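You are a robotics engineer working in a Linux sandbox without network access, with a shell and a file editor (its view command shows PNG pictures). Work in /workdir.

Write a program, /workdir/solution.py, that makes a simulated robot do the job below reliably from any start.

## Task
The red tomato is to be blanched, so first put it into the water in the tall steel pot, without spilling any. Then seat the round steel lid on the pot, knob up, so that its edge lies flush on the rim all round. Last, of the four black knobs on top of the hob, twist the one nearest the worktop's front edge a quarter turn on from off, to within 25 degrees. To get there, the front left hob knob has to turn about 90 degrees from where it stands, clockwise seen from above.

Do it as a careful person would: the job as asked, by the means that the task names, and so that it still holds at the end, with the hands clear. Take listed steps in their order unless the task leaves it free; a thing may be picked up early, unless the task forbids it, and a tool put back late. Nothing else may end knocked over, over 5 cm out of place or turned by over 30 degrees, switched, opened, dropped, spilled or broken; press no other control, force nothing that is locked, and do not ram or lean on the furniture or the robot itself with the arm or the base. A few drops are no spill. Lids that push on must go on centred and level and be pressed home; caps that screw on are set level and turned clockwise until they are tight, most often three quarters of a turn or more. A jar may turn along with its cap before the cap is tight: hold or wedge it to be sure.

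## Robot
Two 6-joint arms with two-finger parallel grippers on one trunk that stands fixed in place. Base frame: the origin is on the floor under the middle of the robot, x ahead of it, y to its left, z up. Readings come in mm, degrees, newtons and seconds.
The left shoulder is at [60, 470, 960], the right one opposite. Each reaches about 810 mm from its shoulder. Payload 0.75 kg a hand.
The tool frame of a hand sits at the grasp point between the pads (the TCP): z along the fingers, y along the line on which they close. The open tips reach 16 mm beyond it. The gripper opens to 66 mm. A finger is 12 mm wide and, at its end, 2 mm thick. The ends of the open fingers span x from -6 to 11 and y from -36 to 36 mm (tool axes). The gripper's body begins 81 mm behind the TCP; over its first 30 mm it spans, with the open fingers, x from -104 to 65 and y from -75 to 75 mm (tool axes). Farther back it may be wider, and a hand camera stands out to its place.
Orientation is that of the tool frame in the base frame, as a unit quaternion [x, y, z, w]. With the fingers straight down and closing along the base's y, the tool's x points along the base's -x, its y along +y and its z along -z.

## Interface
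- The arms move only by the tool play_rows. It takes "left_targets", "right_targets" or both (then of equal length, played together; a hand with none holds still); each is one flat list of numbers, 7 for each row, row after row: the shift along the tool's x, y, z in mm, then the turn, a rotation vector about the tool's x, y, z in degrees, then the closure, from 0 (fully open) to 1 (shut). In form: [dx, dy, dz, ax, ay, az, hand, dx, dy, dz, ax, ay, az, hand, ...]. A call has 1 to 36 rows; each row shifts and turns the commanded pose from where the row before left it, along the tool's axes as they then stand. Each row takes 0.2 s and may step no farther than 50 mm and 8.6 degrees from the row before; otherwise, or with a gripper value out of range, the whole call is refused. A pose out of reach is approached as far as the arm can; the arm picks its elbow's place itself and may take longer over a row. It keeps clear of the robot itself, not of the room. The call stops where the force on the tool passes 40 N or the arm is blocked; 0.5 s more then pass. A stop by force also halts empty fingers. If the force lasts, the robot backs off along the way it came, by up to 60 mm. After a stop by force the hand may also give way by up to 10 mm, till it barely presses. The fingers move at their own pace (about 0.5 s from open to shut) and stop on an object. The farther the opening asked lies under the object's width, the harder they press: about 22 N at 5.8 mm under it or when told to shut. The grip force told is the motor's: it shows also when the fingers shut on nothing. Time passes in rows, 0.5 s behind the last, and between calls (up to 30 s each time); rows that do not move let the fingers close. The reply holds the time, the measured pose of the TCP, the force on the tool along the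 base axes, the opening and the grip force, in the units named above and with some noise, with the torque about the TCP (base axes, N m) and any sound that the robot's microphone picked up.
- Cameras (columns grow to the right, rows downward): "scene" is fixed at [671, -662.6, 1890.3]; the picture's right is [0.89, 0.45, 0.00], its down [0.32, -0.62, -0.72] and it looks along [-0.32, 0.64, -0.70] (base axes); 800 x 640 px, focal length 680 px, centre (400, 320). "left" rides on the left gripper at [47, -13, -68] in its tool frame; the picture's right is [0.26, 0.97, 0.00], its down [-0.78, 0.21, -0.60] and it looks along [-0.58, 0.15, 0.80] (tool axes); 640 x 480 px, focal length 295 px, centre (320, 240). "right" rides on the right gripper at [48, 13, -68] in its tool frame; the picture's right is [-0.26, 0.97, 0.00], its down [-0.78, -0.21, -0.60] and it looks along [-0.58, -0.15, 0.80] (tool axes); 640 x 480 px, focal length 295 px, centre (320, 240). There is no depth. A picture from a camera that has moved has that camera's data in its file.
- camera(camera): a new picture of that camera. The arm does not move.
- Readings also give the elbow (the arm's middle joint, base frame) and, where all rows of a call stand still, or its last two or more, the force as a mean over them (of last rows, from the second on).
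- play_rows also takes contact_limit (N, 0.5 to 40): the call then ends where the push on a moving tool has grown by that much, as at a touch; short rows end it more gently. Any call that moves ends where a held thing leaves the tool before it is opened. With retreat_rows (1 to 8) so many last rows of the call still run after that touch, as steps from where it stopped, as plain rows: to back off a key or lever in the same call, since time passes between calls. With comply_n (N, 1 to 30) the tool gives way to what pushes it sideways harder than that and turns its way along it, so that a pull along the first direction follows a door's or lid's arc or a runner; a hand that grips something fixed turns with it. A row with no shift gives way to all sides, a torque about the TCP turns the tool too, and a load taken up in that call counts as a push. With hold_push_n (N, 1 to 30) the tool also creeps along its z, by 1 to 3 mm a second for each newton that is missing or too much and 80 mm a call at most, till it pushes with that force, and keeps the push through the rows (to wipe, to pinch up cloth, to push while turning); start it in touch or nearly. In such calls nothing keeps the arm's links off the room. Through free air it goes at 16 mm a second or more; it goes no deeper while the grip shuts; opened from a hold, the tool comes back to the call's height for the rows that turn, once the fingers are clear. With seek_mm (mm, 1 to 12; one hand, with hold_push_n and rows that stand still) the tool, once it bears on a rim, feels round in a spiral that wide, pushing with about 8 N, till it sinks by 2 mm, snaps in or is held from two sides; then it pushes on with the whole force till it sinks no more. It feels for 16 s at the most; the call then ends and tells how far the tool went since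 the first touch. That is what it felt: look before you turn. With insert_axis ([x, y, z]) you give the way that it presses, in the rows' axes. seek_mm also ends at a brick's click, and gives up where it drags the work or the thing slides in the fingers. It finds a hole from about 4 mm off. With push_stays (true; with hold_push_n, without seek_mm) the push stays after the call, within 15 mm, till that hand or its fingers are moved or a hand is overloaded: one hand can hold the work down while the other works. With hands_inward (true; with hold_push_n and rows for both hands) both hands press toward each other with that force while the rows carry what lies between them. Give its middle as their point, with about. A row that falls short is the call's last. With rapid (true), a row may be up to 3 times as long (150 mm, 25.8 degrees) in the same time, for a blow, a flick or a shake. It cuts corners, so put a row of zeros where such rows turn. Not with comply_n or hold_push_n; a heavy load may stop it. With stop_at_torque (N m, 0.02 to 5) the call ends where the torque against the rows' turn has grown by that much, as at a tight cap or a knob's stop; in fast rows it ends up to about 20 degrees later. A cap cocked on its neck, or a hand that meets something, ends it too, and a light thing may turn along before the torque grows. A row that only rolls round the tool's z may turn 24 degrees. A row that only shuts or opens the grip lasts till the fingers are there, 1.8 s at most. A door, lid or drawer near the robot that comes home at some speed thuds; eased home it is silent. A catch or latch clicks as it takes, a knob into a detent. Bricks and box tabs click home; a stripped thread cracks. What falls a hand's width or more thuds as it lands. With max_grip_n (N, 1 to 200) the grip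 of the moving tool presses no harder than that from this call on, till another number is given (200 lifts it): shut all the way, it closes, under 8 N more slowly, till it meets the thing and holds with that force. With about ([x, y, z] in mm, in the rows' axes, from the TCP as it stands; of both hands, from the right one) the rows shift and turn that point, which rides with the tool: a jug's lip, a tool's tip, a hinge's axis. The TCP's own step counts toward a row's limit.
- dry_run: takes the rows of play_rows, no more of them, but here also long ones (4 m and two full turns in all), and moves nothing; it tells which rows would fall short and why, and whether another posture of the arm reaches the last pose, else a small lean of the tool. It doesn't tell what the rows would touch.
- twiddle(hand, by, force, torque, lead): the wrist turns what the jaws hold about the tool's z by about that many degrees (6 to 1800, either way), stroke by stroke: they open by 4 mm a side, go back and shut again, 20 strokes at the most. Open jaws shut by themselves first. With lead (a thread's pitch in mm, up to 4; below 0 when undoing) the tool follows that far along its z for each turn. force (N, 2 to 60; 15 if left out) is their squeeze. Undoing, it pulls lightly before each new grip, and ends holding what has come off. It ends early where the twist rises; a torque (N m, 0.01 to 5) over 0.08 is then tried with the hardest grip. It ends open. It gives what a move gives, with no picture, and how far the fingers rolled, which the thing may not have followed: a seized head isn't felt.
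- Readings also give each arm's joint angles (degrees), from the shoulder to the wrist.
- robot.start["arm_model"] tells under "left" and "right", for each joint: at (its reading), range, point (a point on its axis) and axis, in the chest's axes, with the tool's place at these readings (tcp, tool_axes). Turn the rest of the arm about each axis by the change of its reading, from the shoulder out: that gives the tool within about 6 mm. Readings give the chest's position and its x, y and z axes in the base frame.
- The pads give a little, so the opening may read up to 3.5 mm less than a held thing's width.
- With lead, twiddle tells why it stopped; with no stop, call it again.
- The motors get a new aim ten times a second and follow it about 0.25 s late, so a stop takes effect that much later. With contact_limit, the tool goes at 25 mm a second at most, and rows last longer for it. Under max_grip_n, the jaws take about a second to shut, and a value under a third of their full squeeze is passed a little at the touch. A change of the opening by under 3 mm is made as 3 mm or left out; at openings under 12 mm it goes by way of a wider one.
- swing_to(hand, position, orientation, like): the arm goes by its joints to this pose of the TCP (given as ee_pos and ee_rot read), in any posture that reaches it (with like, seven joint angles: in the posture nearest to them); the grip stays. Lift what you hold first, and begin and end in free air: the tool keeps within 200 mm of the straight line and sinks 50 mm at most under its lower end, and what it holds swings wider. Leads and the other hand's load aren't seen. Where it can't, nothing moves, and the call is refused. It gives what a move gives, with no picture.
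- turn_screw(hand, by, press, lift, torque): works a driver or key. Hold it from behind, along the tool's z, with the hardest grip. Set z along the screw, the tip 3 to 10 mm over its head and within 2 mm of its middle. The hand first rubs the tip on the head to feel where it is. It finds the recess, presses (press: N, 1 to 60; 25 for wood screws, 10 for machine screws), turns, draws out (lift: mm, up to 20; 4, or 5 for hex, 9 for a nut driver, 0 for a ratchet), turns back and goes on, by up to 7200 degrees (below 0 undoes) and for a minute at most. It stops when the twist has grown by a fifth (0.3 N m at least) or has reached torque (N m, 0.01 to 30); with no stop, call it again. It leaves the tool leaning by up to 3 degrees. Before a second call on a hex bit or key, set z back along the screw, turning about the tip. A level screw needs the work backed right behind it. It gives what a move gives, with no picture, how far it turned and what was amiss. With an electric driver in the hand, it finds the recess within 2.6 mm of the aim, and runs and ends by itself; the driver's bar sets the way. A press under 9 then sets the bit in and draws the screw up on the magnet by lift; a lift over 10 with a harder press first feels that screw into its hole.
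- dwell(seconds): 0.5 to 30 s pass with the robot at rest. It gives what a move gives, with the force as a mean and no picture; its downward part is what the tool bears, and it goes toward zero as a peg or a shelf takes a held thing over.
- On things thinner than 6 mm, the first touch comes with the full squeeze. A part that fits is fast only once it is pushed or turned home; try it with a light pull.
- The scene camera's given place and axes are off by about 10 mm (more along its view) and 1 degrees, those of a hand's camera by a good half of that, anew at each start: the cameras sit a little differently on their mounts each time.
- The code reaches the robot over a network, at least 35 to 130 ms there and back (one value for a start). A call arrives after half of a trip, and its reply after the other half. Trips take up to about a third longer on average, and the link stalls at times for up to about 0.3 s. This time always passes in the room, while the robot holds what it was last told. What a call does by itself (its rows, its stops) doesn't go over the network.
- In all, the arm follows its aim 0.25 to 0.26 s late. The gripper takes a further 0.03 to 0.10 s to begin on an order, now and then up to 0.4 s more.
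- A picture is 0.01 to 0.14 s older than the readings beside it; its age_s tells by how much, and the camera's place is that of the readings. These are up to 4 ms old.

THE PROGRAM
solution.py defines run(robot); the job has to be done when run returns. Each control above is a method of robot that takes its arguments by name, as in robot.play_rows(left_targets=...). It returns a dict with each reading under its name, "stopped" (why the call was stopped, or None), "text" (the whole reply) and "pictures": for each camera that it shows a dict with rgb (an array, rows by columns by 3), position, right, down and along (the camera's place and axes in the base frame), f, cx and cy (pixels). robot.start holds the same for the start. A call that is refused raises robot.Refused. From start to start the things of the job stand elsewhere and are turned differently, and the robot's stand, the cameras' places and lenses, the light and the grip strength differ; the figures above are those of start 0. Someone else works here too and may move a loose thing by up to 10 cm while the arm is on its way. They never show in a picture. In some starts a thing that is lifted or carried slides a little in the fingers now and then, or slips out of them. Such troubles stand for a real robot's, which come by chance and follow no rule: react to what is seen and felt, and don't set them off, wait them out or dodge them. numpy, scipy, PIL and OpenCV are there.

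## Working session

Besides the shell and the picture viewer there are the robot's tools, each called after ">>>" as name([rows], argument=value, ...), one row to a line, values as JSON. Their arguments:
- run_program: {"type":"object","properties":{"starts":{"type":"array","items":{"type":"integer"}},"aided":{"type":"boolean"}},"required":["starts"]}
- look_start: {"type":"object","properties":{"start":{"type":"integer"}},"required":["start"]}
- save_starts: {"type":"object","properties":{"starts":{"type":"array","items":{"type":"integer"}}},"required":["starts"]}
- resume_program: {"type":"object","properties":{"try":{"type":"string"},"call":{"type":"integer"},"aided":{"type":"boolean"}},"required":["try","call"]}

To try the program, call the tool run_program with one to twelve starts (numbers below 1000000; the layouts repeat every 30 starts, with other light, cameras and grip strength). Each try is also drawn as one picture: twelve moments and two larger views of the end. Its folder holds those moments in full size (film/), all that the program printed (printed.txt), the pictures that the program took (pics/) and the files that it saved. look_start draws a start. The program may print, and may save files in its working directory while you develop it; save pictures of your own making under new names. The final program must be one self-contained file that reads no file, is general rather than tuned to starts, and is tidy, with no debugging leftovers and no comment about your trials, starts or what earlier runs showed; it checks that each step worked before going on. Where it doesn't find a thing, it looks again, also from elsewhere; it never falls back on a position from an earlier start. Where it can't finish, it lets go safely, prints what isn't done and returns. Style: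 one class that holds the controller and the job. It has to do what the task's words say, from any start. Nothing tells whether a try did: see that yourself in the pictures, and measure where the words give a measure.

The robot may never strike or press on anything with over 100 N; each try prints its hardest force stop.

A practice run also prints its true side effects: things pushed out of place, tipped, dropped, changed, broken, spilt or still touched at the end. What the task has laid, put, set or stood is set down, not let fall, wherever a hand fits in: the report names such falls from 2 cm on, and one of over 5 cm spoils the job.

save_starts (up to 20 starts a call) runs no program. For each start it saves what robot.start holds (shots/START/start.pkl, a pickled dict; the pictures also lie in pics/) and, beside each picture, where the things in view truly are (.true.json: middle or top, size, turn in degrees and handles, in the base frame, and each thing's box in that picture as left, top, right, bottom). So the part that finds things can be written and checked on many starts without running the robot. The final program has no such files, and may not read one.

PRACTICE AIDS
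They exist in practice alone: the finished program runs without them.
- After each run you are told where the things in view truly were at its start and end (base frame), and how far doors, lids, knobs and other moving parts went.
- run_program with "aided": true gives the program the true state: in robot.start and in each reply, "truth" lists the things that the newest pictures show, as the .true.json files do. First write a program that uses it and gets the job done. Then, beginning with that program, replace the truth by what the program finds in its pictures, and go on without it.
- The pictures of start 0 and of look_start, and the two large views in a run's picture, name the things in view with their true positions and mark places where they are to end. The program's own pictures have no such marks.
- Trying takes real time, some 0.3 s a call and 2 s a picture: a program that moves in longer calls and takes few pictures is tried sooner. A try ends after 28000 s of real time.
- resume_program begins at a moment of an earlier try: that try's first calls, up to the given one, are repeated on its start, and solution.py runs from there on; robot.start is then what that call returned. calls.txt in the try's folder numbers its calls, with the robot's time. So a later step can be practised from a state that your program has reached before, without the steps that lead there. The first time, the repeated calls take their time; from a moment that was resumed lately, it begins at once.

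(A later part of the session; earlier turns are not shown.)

```bash
cd /workdir && cat src/00_head.py src/10_init.py src/20_kin.py
```

```text
"""Blanch the tomato: put it into the pot, seat the lid, turn the front hob knob on.

Lengths are in mm and angles in degrees; a pose is a 4x4 matrix in the base frame.
One Kalman filter holds the places of hob, pot and lid together with the errors of the
robot's joint readings and camera mounts. It is fed by fitting known outlines
(fingertips, hob rings, pot rim, lid edge) to the pictures. Moves are planned in true
joint angles against a model of the pot, and are played with the joints' friction
made up for.
"""
from types import SimpleNamespace

import cv2
import numpy as np
from numpy.linalg import inv, norm
from scipy.ndimage import map_coordinates
from scipy.spatial.transform import Rotation

HANDS = ("left", "right")
JOINTS = [0, 1, 3, 4, 5, 6]  # the six readings that belong to real joints
UP = np.array([0.0, 0.0, 1.0])

# Sizes of the things. Each thing's frame lies on its upright axis: the hob's on the
# glass under its front knob, the pot's in its rim, the lid's in its edge.
HOB_Z = 936.0
HOB_RINGS = [(65.4, 170.0, 74.3), (310.0, 170.0, 94.3), (75.0, 420.0, 94.3), (319.7, 420.0, 74.3)]
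HOB_MARKS = np.array([(-3.3, 43.8, 0), (66.6, 44.0, 0), (72.5, 0, 21), (134.5, 0, 21), (196.5, 0, 21)])
POINTER_RADIUS, POINTER_HEIGHT = 10.5, 21.0  # the white mark on a knob, along the row when it is off
RIM_Z, RIM_RADIUS = 1127.0, 122.0
LID_Z, LID_RADIUS = 941.0, 122.4
LID_KNOB = np.array([0.0, 0.0, 43.0])
TOMATO_Z, TOMATO_RADIUS = 956.0, 30.0
RELEASE_Z = 972.0  # the tomato's middle just above the pot's floor
KNOB_GRIP_HEIGHT = 22.0  # of the tool point over the hob
LOW_THINGS_Z = 990.0  # all that stands about, but for the pot, is lower than this
# Faces of the back wall and of the microwave in the hob's frame, as (x, y, offset) of their outward normals.
BACK_WALL = (-1.0, 0.0, -470.0)
MICROWAVE = np.array([(-0.735, -0.678, -760.0), (0.6, -0.8, -635.0)])

# Straight edges of a fingertip as its hand's camera sees them; y counts from the pad.
FINGER_EDGES = np.array([[(14.1, 15.1, -14.0), (7.8, 2.1, 16.0)],
                         [(6.8, 0.2, 16.0), (-0.7, 0.1, 16.0)],
                         [(-1.7, 0.0, 16.0), (-15.8, 4.0, -24.0)]])
# Balls (x, y, z, radius) that cover forearm, wrist and hand, by link; each has a twin at -y.
BALLS = {2: [(0, 12, z, 28) for z in (0, 40, 80, 120, 160, 190)],
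         3: [(0, 15, z, 25) for z in (-80, -55, -30, 0)],
         4: [(0, 15, 25, 26), (0, 15, 50, 26), (-38, 4, 52, 26)],
         5: [(2, 35, 10, 8), (1, 41, -10, 15), (0, 46, -35, 24), (0, 50, -62, 25), (14, 64, -90, 15),
             (-14, 64, -90, 15), (18, 30, -92, 20), (-18, 30, -92, 20), (54, 6, -92, 17), (47, 13, -72, 14),
             (-60, 4, -92, 19), (-95, 12, -113, 23), (-72, 12, -122, 22), (0, 6, -118, 33)]}
BALLS = {link: np.vstack([balls, np.multiply(balls, (1, -1, 1, 1))]) for link, balls in BALLS.items()}
# The joints' working range: short of their stops, and of a straight elbow.
LOWEST, HIGHEST = np.array([-120, -85, 28, -120, -60, -160]), np.array([120, 64, 160, 120, 120, 160])

# Friction and sag hold each joint off its command, the shoulder the more the farther the wrist is out.
LAG = np.array([(-0.08, 0.35, -0.6, -0.12, -0.35, -0.12), (0.08, 0.7, -0.25, 0.12, 0.0, 0.12)])  # falling, rising
SHOULDER_LAG_PER_MM = np.array([-0.0062, -0.0023])
DEAD_STEP = np.array([0.03, 0.08, 0.08, 0.1, 0.1, 0.2])  # smaller changes aren't worth a move
READING_STIFFNESS = 6.0  # weight of the joint readings against the reading of the tool's pose

# Where each part lies in the filter's state.
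PARTS = ["left joints", "left mount", "left slack", "right joints", "right mount", "right slack",
         "scene mount", "hob", "pot", "lid"]
STATE = {name: slice(6 * i, 6 * i + 6) for i, name in enumerate(PARTS)}
SLACK = np.array([0.7, 0.7, 0.7, 0.17, 0.17, 0.17])  # what the arm model doesn't explain


def rigid(shift=(0, 0, 0), turn=(0, 0, 0)):
    pose = np.eye(4)
    pose[:3, :3] = cv2.Rodrigues(np.radians(np.array(turn, float)))[0]
    pose[:3, 3] = shift
    return pose


def twist(six):
    return rigid(six[:3], six[3:])


def hinge(axis, angle):
    """Turns about the x, y or z axis (0, 1, 2), one for each angle."""
    i, j, angle = (axis + 1) % 3, (axis + 2) % 3, np.radians(angle)
    pose = np.zeros(np.shape(angle) + (4, 4))
    pose[..., axis, axis] = pose[..., 3, 3] = 1
    pose[..., i, i] = pose[..., j, j] = np.cos(angle)
    pose[..., j, i], pose[..., i, j] = np.sin(angle), -np.sin(angle)
    return pose


def apply(pose, points):
    """Rows of points, moved by a pose or by each of many."""
    return np.asarray(points, float) @ pose[..., :3, :3].swapaxes(-1, -2) + pose[..., None, :3, 3]


def step_between(start, end):
    """The shift and the rotation vector from one pose to another, in the first one's axes."""
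    step = inv(start) @ end
    return np.concatenate([step[..., :3, 3], Rotation.from_matrix(step[..., :3, :3]).as_rotvec(degrees=True)], -1)


def bearing(v):
    return np.degrees(np.arctan2(v[..., 1], v[..., 0]))


def unit(v):
    return v / norm(v, axis=-1, keepdims=True)


def circle(radius, count, centre=(0, 0, 0)):
    """Points on a level circle and the directions along it."""
    a = np.linspace(0, 2 * np.pi, count, endpoint=False)
    out = np.stack([np.cos(a), np.sin(a), 0 * a], 1)
    return centre + radius * out, np.cross(UP, out)


class GiveUp(Exception):
    """The job can't be carried on."""


class Cook:
    """The controller and the job."""

    def __init__(self, robot):
        self.robot = robot
        self.read = dict(robot.start)
        self.rng = np.random.default_rng(0)
        self.arm = {hand: self.arm_geometry(hand) for hand in HANDS}
        self.mount = {hand: inv(self.read_pose(hand)) @ self.given_pose(robot.start["pictures"][hand])
                      for hand in HANDS}
        self.command = {hand: self.read_joints(hand) for hand in HANDS}
        self.closure = dict.fromkeys(HANDS, 0.0)
        self.extra_lag = {hand: np.zeros((2, 6)) for hand in HANDS}
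        self.x = np.zeros(6 * len(PARTS))
        self.P = np.zeros((len(self.x), len(self.x)))
        for hand in HANDS:
            self.reset(hand + " joints", 0, [1.3, 1.0, 1.2, 3.5, 2.0, 2.2])
            self.reset(hand + " mount", 0, [3.5, 3.5, 7.0, 0.45, 0.45, 0.45])
            self.reset(hand + " slack", 0, SLACK)
        self.reset("scene mount", 0, [8.0, 8.0, 18.0, 0.8, 0.8, 0.8])
        self.slack_at = {hand: self.read_pose(hand) for hand in HANDS}
        self.known = set()
        self.tomato = None
        self.load = {hand: np.zeros((0, 4)) for hand in HANDS}  # balls round what a hand holds
        self.pot_top = RIM_Z
        for thing in ("hob", "pot", "lid"):
            self.forget(thing)

    # ------------------------------------------------------------ kinematics

    def arm_geometry(self, hand):
        """Link lengths, and the signs that make the readings of both arms count alike."""
        model = self.read["arm_model"][hand]
        points, axes, at = (np.array(model[key])[JOINTS] for key in ("point", "axis", "at"))
        upper, fore, palm = points[2] - points[1], points[4] - points[2], model["tcp"] - points[4]
        bend = np.degrees(np.arccos(unit(upper) @ unit(fore))) - at[2]
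        return SimpleNamespace(
            shoulder=points[1] + self.read["chest position"], lengths=[0, 0, norm(upper), norm(fore), 0, norm(palm)],
            sense=np.sign([axes[0] @ UP, 1, 1, axes[3] @ fore, 1, axes[5] @ palm]),
            bend=np.array([0, -bend, bend, 0, 0, 0]), limits=np.array(model["range"])[JOINTS])

    def links(self, hand, joints):
        """The frames of the six links, z along each; the last one is the tool's."""
        arm = self.arm[hand]
        frames = [rigid(arm.shoulder)]
        for axis, length, angle in zip((2, 1, 1, 2, 1, 2), arm.lengths, np.moveaxis(joints + arm.bend, -1, 0)):
            step = hinge(axis, angle)
            step[..., 2, 3] = length
            frames.append(frames[-1] @ step)
        return frames[1:]

    def forward(self, hand, joints):
        return self.links(hand, joints)[-1]

    def solve(self, hand, pose):
        """Joint angles for poses, elbow up. Out of reach, the elbow comes out straight."""
        arm = self.arm[hand]
        upper, fore, palm = np.array(arm.lengths)[[2, 3, 5]]
        wrist = pose[..., :3, 3] - palm * pose[..., :3, 2] - arm.shoulder
        elbow = np.arccos(np.clip((np.sum(wrist ** 2, -1) - upper ** 2 - fore ** 2) / (2 * upper * fore), -1, 1))
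        lean = (np.arctan2(norm(wrist[..., :2], axis=-1), wrist[..., 2])
                - np.arctan2(fore * np.sin(elbow), upper + fore * np.cos(elbow)))
        waist, lean, elbow = bearing(wrist), np.degrees(lean), np.degrees(elbow)
        rest = hinge(1, -lean - elbow) @ hinge(2, -waist) @ pose
        roll = np.degrees(np.arctan2(rest[..., 1, 2] * np.sign(rest[..., 0, 2]), np.abs(rest[..., 0, 2]) + 1e-6))
        rest = hinge(2, -roll) @ rest
        pitch = np.degrees(np.arctan2(rest[..., 0, 2], rest[..., 2, 2]))
        spin = np.degrees(np.arctan2(rest[..., 1, 0], rest[..., 1, 1]))
        return np.stack([waist, lean, elbow, roll, pitch, spin], -1) - arm.bend

    def refine(self, hand, joints, pose, stiffness=0.02):
        """Joint angles next to these that give this pose; stiffness holds them to where they are."""
        weight, change = np.array([1, 1, 1, 2, 2, 2]), np.zeros(6)
        for _ in range(2):
            here = self.forward(hand, joints + change)
            slope = 100 * weight * step_between(here, self.forward(hand, joints + change + 0.01 * np.eye(6)))
            change += np.linalg.solve(slope @ slope.T + stiffness * np.eye(6),
                                      slope @ (weight * step_between(here, pose)) - stiffness * change)
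        return joints + change

    def stance(self, hand, position, tilt, swing=0.0, roll=0.0):
        """Tool poses that lean by tilt from straight down, swing degrees off the line from the shoulder."""
        heading = bearing(position - self.arm[hand].shoulder) + swing
        pose = hinge(2, heading) @ hinge(1, 180.0 - tilt) @ hinge(2, roll)
        pose[..., :3, 3] = position
        return pose

    def read_pose(self, hand):
        return rigid(self.read[hand + "_ee_pos"],
                     Rotation.from_quat(self.read[hand + "_ee_rot"]).as_rotvec(degrees=True))

    def read_joints(self, hand):
        joints = np.array(self.read[hand + "_joint angles"])[JOINTS] * self.arm[hand].sense
        return self.refine(hand, joints, self.read_pose(hand), READING_STIFFNESS)

    def true_tool(self, hand, joints, x):
        """The tool's true pose when these joint angles are read."""
        return self.forward(hand, joints + x[STATE[hand + " joints"]]) @ twist(x[STATE[hand + " slack"]])

    def tool(self, hand):
        return self.true_tool(hand, self.read_joints(hand), self.x)

    def posture(self, hand):
        """The arm's true joint angles."""
        return self.refine(hand, self.read_joints(hand) + self.x[STATE[hand + " joints"]], self.tool(hand))
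```

```bash
cd /workdir && cat src/25_move.py src/27_plan.py
```

```text
    # ---------------------------------------------------------------- moving

    def lag(self, hand, joints, rising):
        """How far each joint's command has to lie from its reading while the angle rises, or falls."""
        reach = norm((self.links(hand, joints)[3][:3, 3] - self.arm[hand].shoulder)[:2])
        lag = LAG + self.extra_lag[hand]
        lag[:, 1] += SHOULDER_LAG_PER_MM * reach
        return np.where(rising, lag[1], lag[0])

    def play(self, hand, commands, **options):
        """Play rows that take the commanded joint angles through these; False if the call was stopped."""
        rows, start = [], self.command[hand]
        for end in commands:
            step = step_between(self.forward(hand, start), self.forward(hand, end))
            count = 1 + int(max(norm(step[:3]) / 45, norm(step[3:]) / 8))
            stations = np.linspace(start, end, count + 1)
            poses = self.forward(hand, stations)
            rows += [(joints, [*step, self.closure[hand]])
                     for joints, step in zip(stations[1:], step_between(poses[:-1], poses[1:]))]
            start = end
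        for first in range(0, len(rows), 36):
            batch = rows[first:first + 36]
            flat = [float(value) for _, row in batch for value in row]
            began = self.read["clock"]
            self.read.update(self.robot.play_rows(**{hand + "_targets": flat}, **options))
            self.command[hand] = batch[-1][0]
            if self.read["stopped"] or self.read["clock"] - began < 0.2 * len(batch):
                self.command[hand] = self.read_joints(hand)
                return False
        return True

    def drive(self, hand, path, learn=True, **options):
        """Follow true joint angles, a row for each, with every command led by its joint's lag."""
        anchor, read = self.posture(hand), self.read_joints(hand)
        error, lag = anchor - read, self.command[hand] - read
        rising, driven, commands = np.zeros(6, bool), np.zeros(6, bool), []
        for joints in path:
            moves = np.abs(joints - anchor) > DEAD_STEP
            rising, driven = np.where(moves, joints > anchor, rising), driven | moves
            anchor = np.where(moves, joints, anchor)
            lag = np.where(driven, self.lag(hand, joints, rising), lag)
            commands.append(anchor - error + lag)
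        done = self.play(hand, commands + commands[-1:], **options)
        if done and learn:
            short = np.where(driven, anchor - error - self.read_joints(hand), 0)
            extra = self.extra_lag[hand]
            extra[rising.astype(int), range(6)] += 0.5 * np.clip(short, -0.8, 0.8)
            np.clip(extra, -1.5, 1.5, out=extra)
        return done

    def paced(self, hand, path, pace):
        """The path cut into rows of about pace mm, easing in and out."""
        steps = step_between(self.forward(hand, path[:-1]), self.forward(hand, path[1:]))
        way = np.cumsum(np.r_[0, np.maximum(norm(steps[:, :3], axis=1), 4.5 * norm(steps[:, 3:], axis=1)) + 1e-6])
        count = int(way[-1] / pace) + 3
        speed = np.minimum(np.minimum(np.arange(1, count + 1), np.arange(count, 0, -1)), 3)
        marks = way[-1] * np.cumsum(speed) / speed.sum()
        return np.stack([np.interp(marks, way, angles) for angles in path.T], 1)

    def line(self, hand, goal, pace=12.0, **options):
        """Move the tool straight to a pose."""
        path, start = [self.posture(hand)], self.tool(hand)
        step = step_between(start, goal)
        for share in np.linspace(0, 1, 9)[1:]:
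            path.append(self.refine(hand, path[-1], start @ twist(share * step)))
        return self.drive(hand, self.paced(hand, np.array(path), pace), **options)

    def settle(self, hand, goal, within=(2.0, 2.0, 2.0)):
        """Edge up to a pose nearby until the readings agree with it along each of its axes."""
        for _ in range(7):
            if np.all(np.abs(step_between(goal, self.tool(hand))[:3]) < within):
                break
            if not self.drive(hand, [self.refine(hand, self.posture(hand), goal)]):
                return False
        return True

    def swing(self, hand, pose):
        """Go to a pose in free air by the robot's own means, which also fixes what the command is."""
        joints = self.solve(hand, pose)
        self.read.update(self.robot.swing_to(
            hand=hand, position=pose[:3, 3].tolist(), orientation=Rotation.from_matrix(pose[:3, :3]).as_quat().tolist(),
            like=np.insert(joints * self.arm[hand].sense, 2, 0).tolist()))
        self.command[hand] = self.read_joints(hand) if self.read["stopped"] else joints

    def grip(self, hand, closure, **options):
        self.closure[hand] = closure
        self.play(hand, [self.command[hand]] * 3, **options)
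        return self.read[hand + "_opening"]

    # -------------------------------------------------------------- planning

    def search(self, cost, low, high, count=500, rounds=7):
        """The cheapest parameters within these bounds, by the cross-entropy method."""
        low, high = np.array(low, float), np.array(high, float)
        trials = self.rng.uniform(low, high, (4 * count, len(low)))
        for _ in range(rounds):
            best = trials[np.argsort(cost(trials))[:count // 12]]
            spread = 1.3 * np.cov(best.T).reshape(len(low), -1) + np.diag(1e-5 * (high - low) ** 2)
            trials = np.vstack([best, np.clip(self.rng.multivariate_normal(best.mean(0), spread, count), low, high)])
        return best[0]

    def balls(self, hand, joints):
        """Centres and radii of the balls that cover the arm and what it holds."""
        frames, parts = self.links(hand, joints), [*BALLS.items(), (5, self.load[hand])]
        return (np.concatenate([apply(frames[link], balls[:, :3]) for link, balls in parts], -2),
                np.concatenate([balls[:, 3] for _, balls in parts]))

    def room(self, hand, joints, floor=LOW_THINGS_Z, hollow=False):
        """The arm's least distance from pot, walls, other hand and floor; below zero also out of the joints' range."""
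        centres, radii = self.balls(hand, joints)
        height, gaps = centres[..., 2], []
        if "pot" in self.known:
            out = norm(centres[..., :2] - self.place("pot")[:2], axis=-1)
            wall = np.maximum(out - RIM_RADIUS, RIM_RADIUS - 9 - out) if hollow else out - RIM_RADIUS
            for across, over in ((wall, height - self.pot_top),
                                 (np.abs(out - RIM_RADIUS - 21) - 21, np.abs(height - RIM_Z + 30) - 8)):
                gaps.append(np.hypot(np.maximum(across, 0), np.maximum(over, 0))
                            + np.minimum(np.maximum(across, over), 0))
        else:
            floor = RIM_Z
        if "hob" in self.known:
            flat = centres[..., :2] - self.place("hob")[:2]
            gaps += [flat @ BACK_WALL[:2] - BACK_WALL[2], np.max(flat @ MICROWAVE[:, :2].T - MICROWAVE[:, 2], -1)]
        other = HANDS[hand == "left"]
        gaps.append(norm(centres - apply(self.tool(other), [(0, 0, -100)]), axis=-1) - 130)
        room = np.min(np.min([*gaps, height - floor, 1580 - height], 0) - radii, -1)
        beyond = np.max(np.maximum(LOWEST - joints, joints - HIGHEST), -1)
        return np.where(beyond > 0, np.minimum(room, 0) - 10 - beyond, room)

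    def usable(self, hand, poses, **options):
        """The room at each pose, less what the arm falls short of it."""
        joints = self.solve(hand, poses)
        short = norm(self.forward(hand, joints)[..., :3, 3] - poses[..., :3, 3], axis=-1)
        return self.room(hand, joints, **options) - short

    def route(self, hand, goal, level=False):
        """A curve in joint space that gives the pot a wide berth; if level, the tool's tilt is kept on it."""
        start, share = self.posture(hand), np.linspace(0, 1, 25)[:, None]
        bulges = np.hstack([3 * share * (1 - share) ** 2, 3 * share ** 2 * (1 - share)])
        ways = np.eye(6)[[0, 1, 2, 4]]
        if level:
            ways[:, 4] = 0, -1, -1, 0

        def curve(bends):
            return start + share * (goal - start) + bulges @ bends.reshape(*bends.shape[:-1], 2, 4) @ ways

        def cost(bends):
            lack = np.maximum(wanted - self.room(hand, curve(bends)), 0)
            return np.sum(bends ** 2, -1) / 100 + np.max(lack, -1) + np.mean(lack, -1)

        ends = self.room(hand, np.array([start, goal]))
        wanted = np.minimum(35, np.minimum(ends[0] + 200 * share, ends[1] + 200 * (1 - share)))[:, 0] - 2
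        bends = np.zeros(8)
        if cost(bends) > 0:
            bends = self.search(cost, [-45] * 8, [45] * 8, count=150, rounds=9)
        if np.any(self.room(hand, curve(bends)) < np.minimum(wanted - 8, 8)):
            raise GiveUp("found no free way for the %s arm" % hand)
        return curve(bends)

    def travel(self, hand, goal, pace=32.0, level=False):
        """Go to a posture round whatever is in the way."""
        return self.drive(hand, self.paced(hand, self.route(hand, goal, level), pace))

    def viewpoint(self, hand, points, distance, steepness=(35, 90), unlike=()):
        """A posture in which the hand's camera has a clear view of the points, away from earlier ones."""
        view, start = self.look(hand, self.robot.start["pictures"][hand]), self.posture(hand)
        view.opening = self.read[hand + "_opening"]
        free = cv2.erode(self.open_area(view, "pot").astype(np.uint8), np.ones((25, 25), np.uint8)) > 0
        middle = np.mean(points, 0)

        def cost(joints):
            camera = self.forward(hand, joints) @ self.mount[hand]
            eye, seen = camera[:, :3, 3], apply(inv(camera), points)
            shown = self.pick(free, self.project(view, seen)) & (seen[..., 2] > 20)
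            shown &= ~self.behind_pot(eye[:, None], points)
            slope = np.degrees(np.arcsin(unit(eye - middle)[:, 2]))
            total = (8 * (1 - shown.mean(1)) + np.abs(norm(eye - middle, axis=1) - distance) / 100
                     + np.abs(slope - np.clip(slope, *steepness)) / 10 + norm(joints - start, axis=1) / 150
                     + np.maximum(45 - self.room(hand, joints), 0) / 4)
            for earlier in unlike:
                total += 4 * np.exp(-norm(eye - earlier, axis=1) / 70)
            return total

        return self.search(cost, (-85, -60, 35, -70, 20, -80), (85, 50, 135, 70, 115, 80))

    def behind_pot(self, eye, points):
        """Whether the pot stands between the eye and each point outside it."""
        if "pot" not in self.known:
            return np.zeros(np.broadcast(eye, points).shape[:-1], bool)
        ray, start = eye - points, (points - self.place("pot"))[..., :2]
        end = np.clip((RIM_Z - points[..., 2]) / np.maximum(ray[..., 2], 1e-6), 0, 1)
        nearest = np.clip(-np.sum(start * ray[..., :2], -1) / (np.sum(ray[..., :2] ** 2, -1) + 1e-6), 0, end)
        return (norm(start + nearest[..., None] * ray[..., :2], axis=-1) < RIM_RADIUS) & (end > 0.02)

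    def tomato_stance(self, hand):
        """Tilt and swing for taking the tomato: as upright as the reach and the pot allow."""
        def cost(trials):
            poses = self.stance(hand, self.tomato, *trials.T)[:, None] @ [rigid((0, 0, -back)) for back in (0, 45, 100)]
            room = self.usable(hand, poses, floor=HOB_Z - 35).min(1)
            return np.abs(trials[:, 0] - 15) / 10 + np.abs(trials[:, 1]) / 25 + np.maximum(30 - room, 0) ** 2 / 60, room

        best = self.search(lambda trials: cost(trials)[0], (0, -100), (58, 100), count=200)
        if cost(best[None])[1][0] < 3:
            raise GiveUp("the tomato lies where the hand can't get at it")
        return best

    def dip(self, hand, top=None):
        """Postures above and deep in the pot, with as much room on the way between as can be had."""
        pot = self.place("pot") * [1, 1, 0]

        def ends(trials):
            deep = self.solve(hand, self.stance(hand, pot + trials[..., :3], *trials[..., 3:6].T))
            above = pot + trials[..., 6:9] if top is None else None
            high = top if above is None else self.solve(hand, self.stance(hand, above, trials[..., 9], 0, trials[..., 5]))
            return np.broadcast_to(high, deep.shape), deep

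        def cost(trials):
            high, deep = ends(trials)
            room = self.room(hand, np.linspace(high, deep, 9), floor=HOB_Z - 30, hollow=True).min(0)
            height = self.forward(hand, deep)[:, 2, 3]
            return (np.maximum(height - RELEASE_Z, 0) / 6 - np.minimum(room, 22) / 5 + np.maximum(9 - room, 0)
                    + np.abs(trials[:, 4:6]).sum(1) / 100), room

        low = [-70, -70, RELEASE_Z, 0, -50, -95, -70, -70, RIM_Z + 50, 0][:6 if top is not None else 10]
        high = [70, 70, 1040, 55, 50, 95, 70, 70, RIM_Z + 60, 70][:len(low)]
        best = self.search(lambda trials: cost(trials)[0], low, high, count=400, rounds=14)
        return (*ends(best), cost(best[None])[1][0])

    def lid_tilt(self, hand):
        """The tool's tilt for the lid: the least that leaves reach to spare above the pot."""
        tilts = np.arange(25.0, 72.0)
        above = self.stance(hand, self.place("pot") + LID_KNOB + 35 * UP, tilts)
        at_lid = self.stance(hand, self.place("lid") + LID_KNOB, tilts)
        fits = (self.usable(hand, above, floor=HOB_Z) > 0) & (self.usable(hand, at_lid, floor=HOB_Z) > 0)
        if not fits.any():
            raise GiveUp("the lid and the pot aren't both within reach")
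        return tilts[fits][min(4, fits.sum() // 3)]

    def knob_stance(self, turn):
        """The hand, and its poses through the turn of the knob, as upright as the reach allows."""
        plans = []
        for hand in HANDS:
            def poses(trials, hand=hand):
                first = self.stance(hand, self.knob_centre(), *trials.T)
                turned = hinge(2, -np.linspace(0, turn, 7)) @ first[..., None, :, :]
                turned[..., :3, 3] = self.knob_centre()
                return turned

            def cost(trials, hand=hand):
                path = poses(trials, hand)
                lifted = np.concatenate([path, path[:, [0, -1]] @ rigid((0, 0, -45))], 1)
                room = self.usable(hand, lifted, floor=HOB_Z - 35).min(1)
                jaws = path[:, 3, :3, 1]
                return (trials[:, 0] / 5 + np.abs(trials[:, 1:].sum(1)) / 300 + np.maximum(25 - room, 0)
                        + 8 * np.abs(jaws[:, 0]) + 30 * np.abs(jaws[:, 2]) + (hand == "left"))

            best = self.search(cost, (0, -120, -130), (32, 120, 130), count=200)
            plans.append((cost(best[None])[0], hand, best))
        cost, hand, best = min(plans, key=lambda plan: plan[0])
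        if cost > 35:
            raise GiveUp("the knob is out of reach")
        return hand, best

    def knob_centre(self):
        return self.place("hob") + KNOB_GRIP_HEIGHT * UP
```

```bash
cd /workdir && cat src/30_filter.py src/40_vision.py
```

```text
    # ------------------------------------------------------------ the filter

    def pose_of(self, thing, x=None):
        return twist((self.x if x is None else x)[STATE[thing]])

    def place(self, thing):
        return self.x[STATE[thing]][:3].copy()

    def reset(self, part, mean, spread):
        """Start one part of the state afresh."""
        at = STATE[part]
        self.x[at] = mean
        self.P[at, :] = 0
        self.P[:, at] = 0
        self.P[at, at] = np.diag(np.square(spread))

    def expect(self, thing, xy, spread):
        """The thing stands level on the worktop or the hob, about here."""
        height, doubt = {"hob": (HOB_Z, 0.3), "pot": (RIM_Z, 0.5), "lid": (LID_Z, 0.5)}[thing]
        heading = 1.5 if thing == "hob" else 0.0
        self.reset(thing, [*xy, height, 0, 0, 0], [*np.broadcast_to(spread, 2), doubt, 0.05, 0.05, heading])

    def forget(self, thing):
        """The thing may be anywhere within reach."""
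        self.known.discard(thing)
        self.expect(thing, (480, 150), (130, 330))

    def age_slack(self, hand):
        """What was learnt about the arm's local error fades as the hand moves away."""
        now = self.read_pose(hand)
        step = step_between(self.slack_at[hand], now)
        keep = np.exp(-norm(step[:3]) / 150 - norm(step[3:]) / 40)
        at = STATE[hand + " slack"]
        self.x[at] *= keep
        self.P[at, :] *= keep
        self.P[:, at] *= keep
        self.P[at, at] += np.diag((1 - keep ** 2) * SLACK ** 2)
        self.slack_at[hand] = now

    @staticmethod
    def given_pose(picture):
        pose = rigid(picture["position"])
        axes = np.array([picture["right"], picture["down"], picture["along"]]).T
        pose[:3, :3] = Rotation.from_matrix(axes).as_matrix()
        return pose

    def camera_pose(self, view, x=None):
        x, name = self.x if x is None else x, view.camera
        pose = self.true_tool(name, view.joints, x) @ self.mount[name] if name in HANDS else view.given
        return pose @ twist(x[STATE[name + " mount"]])

    def relative(self, view, thing, x):
        """The thing's pose in the camera's frame."""
        if thing == "fingers":
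            return inv(self.mount[view.camera] @ twist(x[STATE[view.camera + " mount"]]))
        return inv(self.camera_pose(view, x)) @ self.pose_of(thing, x)

    def linearise(self, view, thing, x):
        """That pose, and how its place and turn change with the state."""
        pose, slope = self.relative(view, thing, x), np.zeros((6, len(x)))
        for name, at in STATE.items():
            if name == thing or name.startswith(view.camera):
                for i in range(at.start, at.stop):
                    other = self.relative(view, thing, x + 0.01 * (np.arange(len(x)) == i))
                    spin = other[:3, :3] @ pose[:3, :3].T
                    slope[:, i] = 100 * np.r_[other[:3, 3] - pose[:3, 3], spin[2, 1], spin[0, 2], spin[1, 0]]
        return pose, slope

    def state_for(self, view, thing, pose, move):
        """The likeliest state in which the camera sees the thing shifted and turned so from this pose."""
        goal, x = rigid(turn=np.degrees(move[3:])) @ pose, self.x
        for _ in range(2):
            now, slope = self.linearise(view, thing, x)
            miss = np.r_[pose[:3, 3] + move[:3] - now[:3, 3], cv2.Rodrigues(goal[:3, :3] @ now[:3, :3].T)[0][:, 0]]
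            x = self.x + self.P @ slope.T @ np.linalg.solve(slope @ self.P @ slope.T, miss + slope @ (x - self.x))
        return x

    def weigh(self, view, thing, x, points, pixels, normals, noise, scale):
        """One robust Gauss-Newton step for model points seen at these pixels, measured along the normals."""
        pose, slope = self.linearise(view, thing, x)
        seen = apply(pose, points)
        miss = np.sum((pixels - self.project(view, seen)) * normals, 1)
        pull = np.c_[normals, -np.sum(normals * seen[:, :2], 1) / seen[:, 2]] * view.f / seen[:, 2:]
        H = np.c_[pull, np.cross(seen - pose[:3, 3], pull)] @ slope
        innovation, left = miss + H @ (x - self.x), miss
        for _ in range(4):
            variance = (noise * (1 + (left / scale) ** 2)) ** 2
            gain = np.linalg.solve(H @ self.P @ H.T + np.diag(variance), H @ self.P).T
            left = innovation - H @ gain @ innovation
        P = self.P - gain @ H @ self.P
        change = slope @ gain @ innovation
        surprise = np.sqrt(change @ np.linalg.solve(slope @ self.P @ slope.T, change))
        return SimpleNamespace(x=self.x + gain @ innovation, P=(P + P.T) / 2, miss=left, surprise=surprise)

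    # ---------------------------------------------------------------- seeing

    def look(self, camera, picture=None):
        if picture is None:
            picture = self.robot.camera(camera=camera)["pictures"][camera]
        rgb = picture["rgb"].astype(np.float32)
        view = SimpleNamespace(
            camera=camera, rgb=rgb, given=self.given_pose(picture), f=picture["f"],
            centre=np.array([picture["cx"], picture["cy"]]) - 0.5, size=np.array(rgb.shape[1::-1]),
            grey=cv2.GaussianBlur(np.sqrt(rgb.mean(2) + 10), (0, 0), 0.8), nearness=None)
        if camera in HANDS:
            self.age_slack(camera)
            view.joints = self.refine(camera, self.read_joints(camera), view.given @ inv(self.mount[camera]),
                                      READING_STIFFNESS)
            view.opening = self.read[camera + "_opening"]
        return view

    @staticmethod
    def project(view, seen):
        return view.f * seen[..., :2] / np.maximum(seen[..., 2:], 1.0) + view.centre

    def pixels(self, view, points):
        return self.project(view, apply(inv(self.camera_pose(view)), points))

    def rays(self, view, pixels):
        pose = self.camera_pose(view)
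        flat = (np.atleast_2d(pixels) - view.centre) / view.f
        return pose[:3, 3], unit(np.c_[flat, np.ones(len(flat))] @ pose[:3, :3].T)

    def on_plane(self, view, pixels, height):
        eye, rays = self.rays(view, pixels)
        return eye + rays * (height - eye[2]) / np.minimum(rays[:, 2:], -1e-3)

    @staticmethod
    def finger_edges(opening):
        """Points on the fingertips' edges, and directions that have the finger on their left in the picture."""
        points, along = [], []
        for side in (1, -1):
            for (a, b), count in zip((FINGER_EDGES + [0, opening / 2, 0]) * [1, side, 1], (14, 6, 14)):
                points.append(a + np.linspace(0.05, 0.95, count)[:, None] * (b - a))
                along.append(np.tile(side * unit(a - b), (count, 1)))
        return np.vstack(points), np.vstack(along)

    def outline(self, view, thing):
        """Points on the thing's outline in its own frame, and the directions along it."""
        if thing == "fingers":
            return self.finger_edges(view.opening)
        if thing == "hob":
            rings = [circle(radius, 40, (x, y, 0)) for x, y, radius in HOB_RINGS]
            return np.vstack([ring[0] for ring in rings]), np.vstack([ring[1] for ring in rings])
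        return circle(RIM_RADIUS if thing == "pot" else LID_RADIUS, 120)

    def open_area(self, view, thing):
        """The pixels in which neither the camera's own fingers nor the pot hide the thing."""
        free = np.ones(view.grey.shape, np.uint8)
        free[:3], free[-3:], free[:, :3], free[:, -3:] = 0, 0, 0, 0
        blinds = []
        if view.camera in HANDS and thing != "fingers":
            finger = np.vstack([FINGER_EDGES.reshape(-1, 3), [(-25, 6, -55), (23, 34, -35), (0, 50, -45)]])
            for side in (1, -1):
                points = (finger + [0, view.opening / 2, 0]) * [1, side, 1]
                blinds.append(apply(self.relative(view, "fingers", self.x), points))
        if "pot" in self.known and thing != "pot" and thing != "fingers" and self.place(thing)[2] < RIM_Z - 60:
            wall = np.vstack([circle(RIM_RADIUS, 24)[0], circle(RIM_RADIUS - 6, 24, (0, 0, HOB_Z - RIM_Z))[0]])
            wall = apply(self.relative(view, "pot", self.x), wall)
            if self.relative(view, "pot", self.x)[2, 3] > 60:
                blinds.append(wall[wall[:, 2] > 20])
        for points in blinds:
            hull = cv2.convexHull(self.project(view, points).round().astype(np.int32))
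            cv2.fillConvexPoly(free, hull, 0)
            cv2.polylines(free, [hull], True, 0, 7)
        return free.astype(bool)

    @staticmethod
    def pick(image, pixels):
        """The image's values at the nearest pixels; the border stands for all that lies outside."""
        column = np.clip(pixels[..., 0] + 0.5, 0, image.shape[-1] - 1).astype(int)
        row = np.clip(pixels[..., 1] + 0.5, 0, image.shape[-2] - 1).astype(int)
        return image[row, column]

    def edge_nearness(self, view):
        """For each of 24 directions, every pixel's distance to an edge that darkens that way."""
        if view.nearness is None:
            smooth = cv2.GaussianBlur(view.grey, (0, 0), 0.7)
            dx, dy = (cv2.Sobel(smooth, cv2.CV_32F, *order) * 12.5 for order in ((1, 0), (0, 1)))
            low = max(9.0, 2.2 * float(np.median(np.hypot(dx, dy))))
            edges = cv2.Canny(dx.astype(np.int16), dy.astype(np.int16), low, 2 * low, L2gradient=True)
            _, labels, stats, _ = cv2.connectedComponentsWithStats(edges)
            edges = (edges > 0) & (stats[labels, cv2.CC_STAT_AREA] >= 8)
            sector = np.arctan2(-dy, -dx) * 12 / np.pi
            view.nearness = np.array([
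                cv2.distanceTransform((~(edges & (np.abs((sector - k + 12) % 24 - 12) < 1.4))).astype(np.uint8),
                                      cv2.DIST_L2, 3) for k in range(24)])
        return view.nearness

    def guesses(self, view, thing, free):
        """The states, out of those the filter allows, that lay the outline best on the picture's edges."""
        pose, slope = self.linearise(view, thing, self.x)
        spread = slope @ self.P @ slope.T
        root = np.linalg.cholesky(spread + 1e-12 * np.eye(6))
        points, along = (part[::2] @ pose[:3, :3].T for part in self.outline(view, thing))
        nearness = self.edge_nearness(view)

        def score(draws, reach):
            out = []
            for chunk in np.array_split(draws, 1 + len(draws) // 4000):
                moves = chunk @ root.T
                turns = Rotation.from_rotvec(moves[:, 3:]).as_matrix().transpose(0, 2, 1)
                seen = points @ turns + (pose[:3, 3] + moves[:, :3])[:, None]
                pixels = self.project(view, seen)
                step = self.project(view, seen + along @ turns) - pixels
                sector = np.round(np.arctan2(step[..., 0], -step[..., 1]) * 12 / np.pi).astype(int) % 24
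                column, row = np.clip(pixels + 0.5, 0, view.size - 1).astype(int).transpose(2, 0, 1)
                fit = np.exp(-0.5 * (nearness[sector, row, column] / reach) ** 2)
                out.append(np.where(free[row, column] & (seen[..., 2] > 20), fit, 0.15).mean(1))
            return np.concatenate(out) - 0.002 * np.sum(draws ** 2, 1)

        width = np.sqrt(np.linalg.eigvalsh(spread[:3, :3])[1:]) * view.f / max(pose[2, 3], 150)
        draws = 1.3 * self.rng.standard_normal((int(np.clip(25 * width.prod(), 3000, 60000)), 6))
        flow = np.array([self.project(view, pose[:3, 3] + points + move[:3] + np.cross(move[3:], points))
                         - self.project(view, pose[:3, 3] + points) for move in 0.01 * root.T]).reshape(6, -1) * 100
        flow = np.clip(flow, -400, 400)
        stiffness = flow @ flow.T / len(points)
        draws = draws[np.argsort(-score(draws, 6.0))[:40]]
        for reach in (6.0, 4.0, 3.0, 2.0, 1.5, 1.2):
            jitter = np.linalg.cholesky(inv(stiffness / (0.6 * reach) ** 2 + 4 * np.eye(6)))
            trials = draws[:, None] + self.rng.standard_normal((len(draws), 60, 6)) @ jitter.T
            trials[:, 0] = draws
            scores = score(trials.reshape(-1, 6), reach).reshape(len(draws), -1)
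            draws = trials[np.arange(len(draws)), scores.argmax(1)][np.argsort(-scores.max(1))]
        best = []
        for draw in draws:
            if len(best) < 3 and all((draw - other) @ stiffness @ (draw - other) > 16 for other in best):
                best.append(draw)
        return [self.state_for(view, thing, pose, root @ draw) for draw in best]

    def trace(self, view, thing, x, free, reach):
        """Find the outline's edge (the hob's rings are lines) within reach of where this state puts it."""
        points, along = self.outline(view, thing)
        pose = self.relative(view, thing, x)
        pixels = self.project(view, apply(pose, points))
        shown = self.pick(free, pixels) & (apply(pose, points)[:, 2] > 20)
        points, pixels = points[shown], pixels[shown]
        along = unit(self.project(view, apply(pose, points + 0.1 * along[shown])) - pixels)
        normals = np.c_[-along[:, 1], along[:, 0]]
        offsets = np.arange(-reach - 2, reach + 2.1, 0.25)
        grid = (pixels[:, None, None] + offsets[:, None, None] * normals[:, None, None]
                + np.arange(-1.5, 2)[:, None] * along[:, None, None])
        profile = map_coordinates(view.grey, [grid[..., 1], grid[..., 0]], order=1, mode="nearest").mean(2)
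        if thing == "hob":
            strength = profile[:, 8:-8] - np.maximum(profile[:, :-16], profile[:, 16:])
        else:
            strength = profile[:, 5:-11] - profile[:, 11:-5]
        offsets = offsets[8:-8]
        peak = np.zeros(strength.shape, bool)
        peak[:, 1:-1] = (strength[:, 1:-1] >= strength[:, :-2]) & (strength[:, 1:-1] > strength[:, 2:])
        merit = np.where(peak & (strength > 0.18), np.sqrt(np.abs(strength)), 0) * np.exp(-(offsets / reach) ** 2)
        found = merit.max(1, initial=0) > 0
        pixels = pixels + offsets[merit.argmax(1)][:, None] * normals
        return points[found], pixels[found], normals[found], len(points)

    def match(self, view, thing):
        """The best fit of the thing's outline to this view, or None if the view doesn't show it."""
        free, best = self.open_area(view, thing), None
        total = len(self.outline(view, thing)[0])
        for x in self.guesses(view, thing, free):
            fit = None
            for reach in (4.0, 3.0, 2.0, 2.0):
                points, pixels, normals, shown = self.trace(view, thing, x, free, reach)
                if len(points) < 15:
                    fit = None
                    break
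                fit = self.weigh(view, thing, x, points, pixels, normals, 0.9, reach / 3)
                x = fit.x
            if fit:
                hits = np.sum(np.abs(fit.miss) < 0.7)
                fit.cover, fit.share, fit.traced = hits / total, hits / shown, (points, pixels, normals)
                if fit.surprise < 6 and (not best or fit.cover > best.cover):
                    best = fit
        return best
```

```bash
cd /workdir && cat dev/wrap.py dev/e3.py dev/off.py dev/t1.py dev/p1.py dev/sheet.py dev/ortho.py dev/build.sh
```

```text
import pickle, time
np.set_printoptions(precision=2, suppress=True, linewidth=220)
LOG = []
OUT = open('out.txt', 'w')
def say(*a):
    print(*a, file=OUT, flush=True)
class Spy:
    def __init__(s, robot):
        s._r = robot; s.start = robot.start; s.Refused = robot.Refused; s.cook = None; s.n = 0
        LOG.append(('start', {}, robot.start, None))
    def __getattr__(s, name):
        def call(**kw):
            rep = getattr(s._r, name)(**kw); s.n += 1
            LOG.append((name, kw, rep, s.cook and s.cook.x.copy()))
            if rep.get('stopped'): say('STOPPED', s.n, rep['stopped'], '|', rep['text'][:600])
            return rep
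        return call
def dump(extra=None):
    pickle.dump((LOG, extra), open('log.pkl', 'wb'))
class Dev(Cook):
    DR = []
    def drive(s, hand, path, **kw):
        q0 = s.read_joints(hand); goal = s.forward(hand, path[-1])
        ok = super().drive(hand, path, **kw)
        s.DR.append((hand, q0, np.array(path), s.command[hand].copy(), s.read_joints(hand)))
        say(s.robot.n, hand, 'rows', len(path), 'miss', s.tool(hand)[:3, 3] - goal[:3, 3], 'dq', s.posture(hand) - path[-1], 'lag', s.command[hand] - s.read_joints(hand), 'F', s.read[hand + '_wrist_force'])
        return ok
    def to(s, h, p, tilt, swing=0, roll=0, pace=30, settle=True):
        g = s.stance(h, np.array(p, float), tilt, swing, roll); q = s.solve(h, g); say('--to', p, tilt, swing, roll, q)
        s.drive(h, s.paced(h, np.linspace(s.posture(h), q, 20), pace))
        if settle: s.settle(h, g)
        return g
def run(robot):
    spy = Spy(robot); c = spy.cook = Dev(spy); V = []
    def snap(cam, tag):
        v = c.look(cam); V.append((tag, cam, v.rgb.astype(np.uint8), v.given, v.f, v.centre, {h: c.read_joints(h) for h in HANDS}, {h: c.read[h + '_opening'] for h in HANDS})); return v
    try:
        v = c.look('scene', robot.start['pictures']['scene'])
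        for thing in ('pot', 'hob', 'lid'):
            if thing == 'hob': c.expect('hob', c.place('pot')[:2] - [70, 380], (120, 150))
            f = c.match(v, thing); c.x, c.P = f.x, f.P; c.known.add(thing); say(thing, f.cover, c.place(thing))
        def see(h, things):
            v = snap(h, 'cal')
            for t in things:
                f = c.match(v, t); say(t, f and (f.cover, f.share, f.surprise))
                if f and f.cover > .2 and f.share > .6: c.x, c.P = f.x, f.P
        for h, y in (('left', 470), ('right', -470)):
            c.to(h, (400, y, 1220), 60); see(h, ['fingers'])
        # singular wrist, high in free air
        c.to('left', (330, 470, 1230), 30)
        for a in [((330, 200, 1250), 10), ((350, 100, 1200), 15), ((380, 0, 1100), 20, 0, 40), ((380, 0, 1100), 20, 0, -40)]:
            c.to('left', *a); see('left', ['hob', 'pot'])
        for a in [((300, 100, 1100), 50), ((300, 100, 1000), 52), ((300, 100, 1000), 58), ((310, 95, 1000), 62), ((300, 110, 1010), 62), ((300, 100, 1150), 60)]:
            c.to('left', *a)
        c.to('left', (330, 200, 1250), 10)
        for a in [((360, -100, 1120), 10), ((360, -100, 1120), 10, 0, 50), ((400, -130, 1200), 20)]:
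            c.to('right', *a); see('right', ['hob', 'pot'])
        c.to('right', (300, -260, 1230), 55, 45)
        for roll in (0, 45, 90, 135, -90):
            c.to('left', (290, 40, 1150), 0, 0, roll); snap('right', 'hand'); snap('scene', 'hand')
        c.to('left', (330, 60, 1230), 35, 0, 0); snap('right', 'hand')
        c.to('right', (480, -200, 1230), 55, 80)
        for roll in (0, 90):
            c.to('left', (330, 60, 1170), 0, 0, roll); snap('right', 'hand')
        c.to('left', (330, 60, 1230), 35, 0, 0); snap('right', 'hand')
    finally:
        dump((V, c.DR, c.x))
import pickle,sys,json,time,numpy as np,cv2
sys.path.insert(0,'dev')
import core; from core import *
from sheet import sheet
np.set_printoptions(precision=2,suppress=True,linewidth=200)
class Fake:
    def __init__(s,start): s.start=start
NAMES={'pot':'stock pot','lid':'stock pot lid','hob':'front left hob knob','tomato':'tomato'}
def truth(s):
    t={}
    for c in ('left','right','scene'): t.update({x['name']:x for x in json.load(open(f'shots/{s}/pics/000_{c}.true.json'))['things']})
    return {k:np.array(t[v]['centre']) for k,v in NAMES.items() if v in t}
def draw(c,view,fits,im=None):
    if im is None: im=np.ascontiguousarray(view.rgb[...,::-1]).astype(np.uint8)
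    for thing,f in fits.items():
        if f is None: continue
        for p in c.project(view,apply(c.relative(view,thing,f.x),c.outline(view,thing)[0])): cv2.circle(im,tuple(np.clip(p,-999,999).round().astype(int)),1,(255,100,0),-1)
        for p,m in zip(f.traced[1],f.miss): cv2.circle(im,tuple(p.round().astype(int)),1,(0,255,0) if abs(m)<.7 else (0,0,255),-1)
    return im
def fmt(f): return 'None' if f is None else f'{f.cover:.2f}/{f.share:.2f}/{f.surprise:.1f}'
from off import *
ims=[]
for s in map(int,sys.argv[1:]):
    st=pickle.load(open(f'shots/{s}/start.pkl','rb'));c=Cook(Fake(st));T=truth(s);t0=time.time()
    v=c.look('scene',st['pictures']['scene']);F={};o=f'{s}'
    for thing in('pot','hob','lid'):
        if thing=='hob': c.expect('hob',c.place('pot')[:2]-[70,380],(120,150))
        f=F[thing]=c.match(v,thing)
        if f and f.cover>.25: c.x,c.P=f.x,f.P;c.known.add(thing)
        o+=f' {thing} {fmt(f)} {(c.place(thing)-T[thing])[:2].round()}'
    print(o,round(time.time()-t0,1));ims.append(draw(c,v,F))
sheet(ims[:6],cols=3,w=640)
from off import *
L=pickle.load(open('dev/layouts.pkl','rb'))
def setup(s):
    st=pickle.load(open(f'shots/{s}/start.pkl','rb'));c=Cook(Fake(st));T=L[s]
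    for k in('pot','lid','hob'): c.expect(k,T[k][:2],1);c.known.add(k)
    c.tomato=np.r_[T['tomato'][:2],TOMATO_Z];return c
if __name__=='__main__':
  for s in map(int,sys.argv[1:]):
    c=setup(s);t0=time.time();o=f'{s} '
    st=c.tomato_stance('left');o+=f"tom {st.round()} {c.usable('left',c.stance('left',c.tomato,*st),floor=900):.0f} "
    c.load['left']=np.array([(0,0,4,33.)]);t1=time.time()
    hi,de,room=c.dip('left');F=c.forward('left',de);G=c.forward('left',hi)
    o+=f"dip {(F[:3,3]-c.place('pot')*[1,1,0]).round()} tilt {np.degrees(np.arccos(-F[2,2])):.0f} q {de.round()} room {room:.0f} top {np.degrees(np.arccos(-G[2,2])):.0f} t{time.time()-t1:.1f} "
    c.load['left']=np.zeros((0,4));t=c.lid_tilt('left');o+=f"lid {t} p{c.solve('left',c.stance('left',c.place('lid')+LID_KNOB,t))[4]:.0f} "
    h,b=c.knob_stance(90);o+=f'knob {h} {b.round()} t{time.time()-t0:.1f}';print(o,flush=True)
import cv2,numpy as np,sys,glob
def sheet(files,out='dev/a.png',cols=4,w=480,gamma=0.7):
    ims=[]
    for f in files:
        im=cv2.imread(f) if isinstance(f,str) else f
        im=(255*(im/255.)**gamma).astype(np.uint8)
        im=cv2.resize(im,(w,w*3//4),interpolation=cv2.INTER_AREA)
        if isinstance(f,str): cv2.putText(im,f.split('/')[-1][:-4],(5,18),0,0.6,(0,255,0),1)
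        ims.append(im)
    while len(ims)%cols: ims.append(ims[0]*0)
    cv2.imwrite(out,np.vstack([np.hstack(ims[i:i+cols]) for i in range(0,len(ims),cols)]))
if __name__=='__main__':
    sheet(sys.argv[3:],cols=int(sys.argv[1]),w=int(sys.argv[2]))
from off import *
V=pickle.load(open('dev/posed.pkl','rb'))
def proj(v,P):
    s=apply(inv(v['pose']),P);return v['f']*s[...,:2]/np.maximum(s[...,2:],1)+v['centre'],s[...,2]
def warp(v,o,a,b,w,h,k):
    u,t=np.meshgrid((np.arange(w*k)+.5)/k-w/2,(np.arange(h*k)+.5)/k-h/2)
    px,_=proj(v,o+u[...,None]*a+t[...,None]*b)
    im=cv2.remap(v['rgb'][...,::-1].copy(),px[...,0].astype('f'),px[...,1].astype('f'),cv2.INTER_CUBIC)
    return (255*(im/255.)**.5).astype(np.uint8)
if __name__=='__main__':
    # triangulate white marks
    for name,guess in dict(d0=(-4,47,936),d1=(64,48,936),d2=(127,41,936),d3=(180,41,936),p0=(12,0,954),p1=(74,0,954),p2=(136,0,954),p3=(198,0,954)).items():
        A=np.zeros((3,3));b=np.zeros(3);R=[]
        for v in V:
            if v['thing']!='hob' or v['cam']=='scene': continue
            px,d=proj(v,v['T']['hob']+guess)
            if d>330 or not(10<px[0]<630 and 10<px[1]<470): continue
            g=v['rgb'].mean(2);n,l,st,ce=cv2.connectedComponentsWithStats((g>110).astype(np.uint8))
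            k=np.argmin(np.linalg.norm(ce-px,axis=1))
            if np.linalg.norm(ce[k]-px)*d/295>9 or st[k,4]>300: continue
            r=unit(np.r_[(ce[k]-v['centre'])/v['f'],1])@v['pose'][:3,:3].T;M=np.eye(3)-np.outer(r,r);e=v['pose'][:3,3]-v['T']['hob']
            A+=M;b+=M@e;R.append((M,e,st[k,4]*(d/295)**2))
        X=np.linalg.solve(A,b);print(name,X,len(R),np.median([np.linalg.norm(M@(X-e)) for M,e,_ in R]).round(2),np.median([a for _,_,a in R]).round())
    ims=[]
    L=sorted([v for v in V if v['thing']=='hob' and v['cam']!='scene' and 20<proj(v,v['T']['hob']+[0,0,945])[0][0]<620 and 20<proj(v,v['T']['hob']+[0,0,945])[0][1]<460],key=lambda v:np.linalg.norm(v['pose'][:3,3]-v['T']['hob']-[0,0,945]))
    for v in L[:10]:
        o=v['T']['hob']+[0,0,946];d=unit(o-v['pose'][:3,3]);a=unit(np.cross(d,UP));b=np.cross(d,a)
        im=warp(v,o,a,b,64,64,6);cv2.putText(im,f'el{np.degrees(np.arcsin(-d[2])):.0f} az{np.degrees(np.arctan2(d[1],d[0])):.0f}',(3,15),0,.5,(0,255,0));
        for z in(936,948):
            for p in circle(19,24,v['T']['hob']+[0,0,z])[0]:
                e=v['pose'][:3,3];q=e+(p-e)*((o-e)@d)/((p-e)@d)-o;cv2.circle(im,(int((q@a+32)*6),int((q@b+32)*6)),1,(0,255,0) if z==936 else (0,0,255),-1)
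        ims.append(im)
    L=sorted([v for v in V if v['thing']=='lid' and v['cam']!='scene' and 20<proj(v,v['T']['lid']+[0,0,975])[0][0]<620 and 20<proj(v,v['T']['lid']+[0,0,975])[0][1]<460],key=lambda v:v['pose'][2,3])
    for v in L[:10]:
        o=v['T']['lid']+[0,0,975];d=unit(o-v['pose'][:3,3]);a=unit(np.cross(d,UP));b=np.cross(d,a)
        im=warp(v,o,a,b,64,64,6);cv2.putText(im,f'el{np.degrees(np.arcsin(-d[2])):.0f} az{np.degrees(np.arctan2(d[1],d[0])):.0f}',(3,15),0,.5,(0,255,0));ims.append(im)
    while len(ims)%5: ims.append(ims[0]*0)
    cv2.imwrite('dev/a.png',np.vstack([np.hstack(ims[i:i+5]) for i in range(0,len(ims),5)]))
#!/bin/bash
cd /workdir; cat src/*.py > dev/core.py
```

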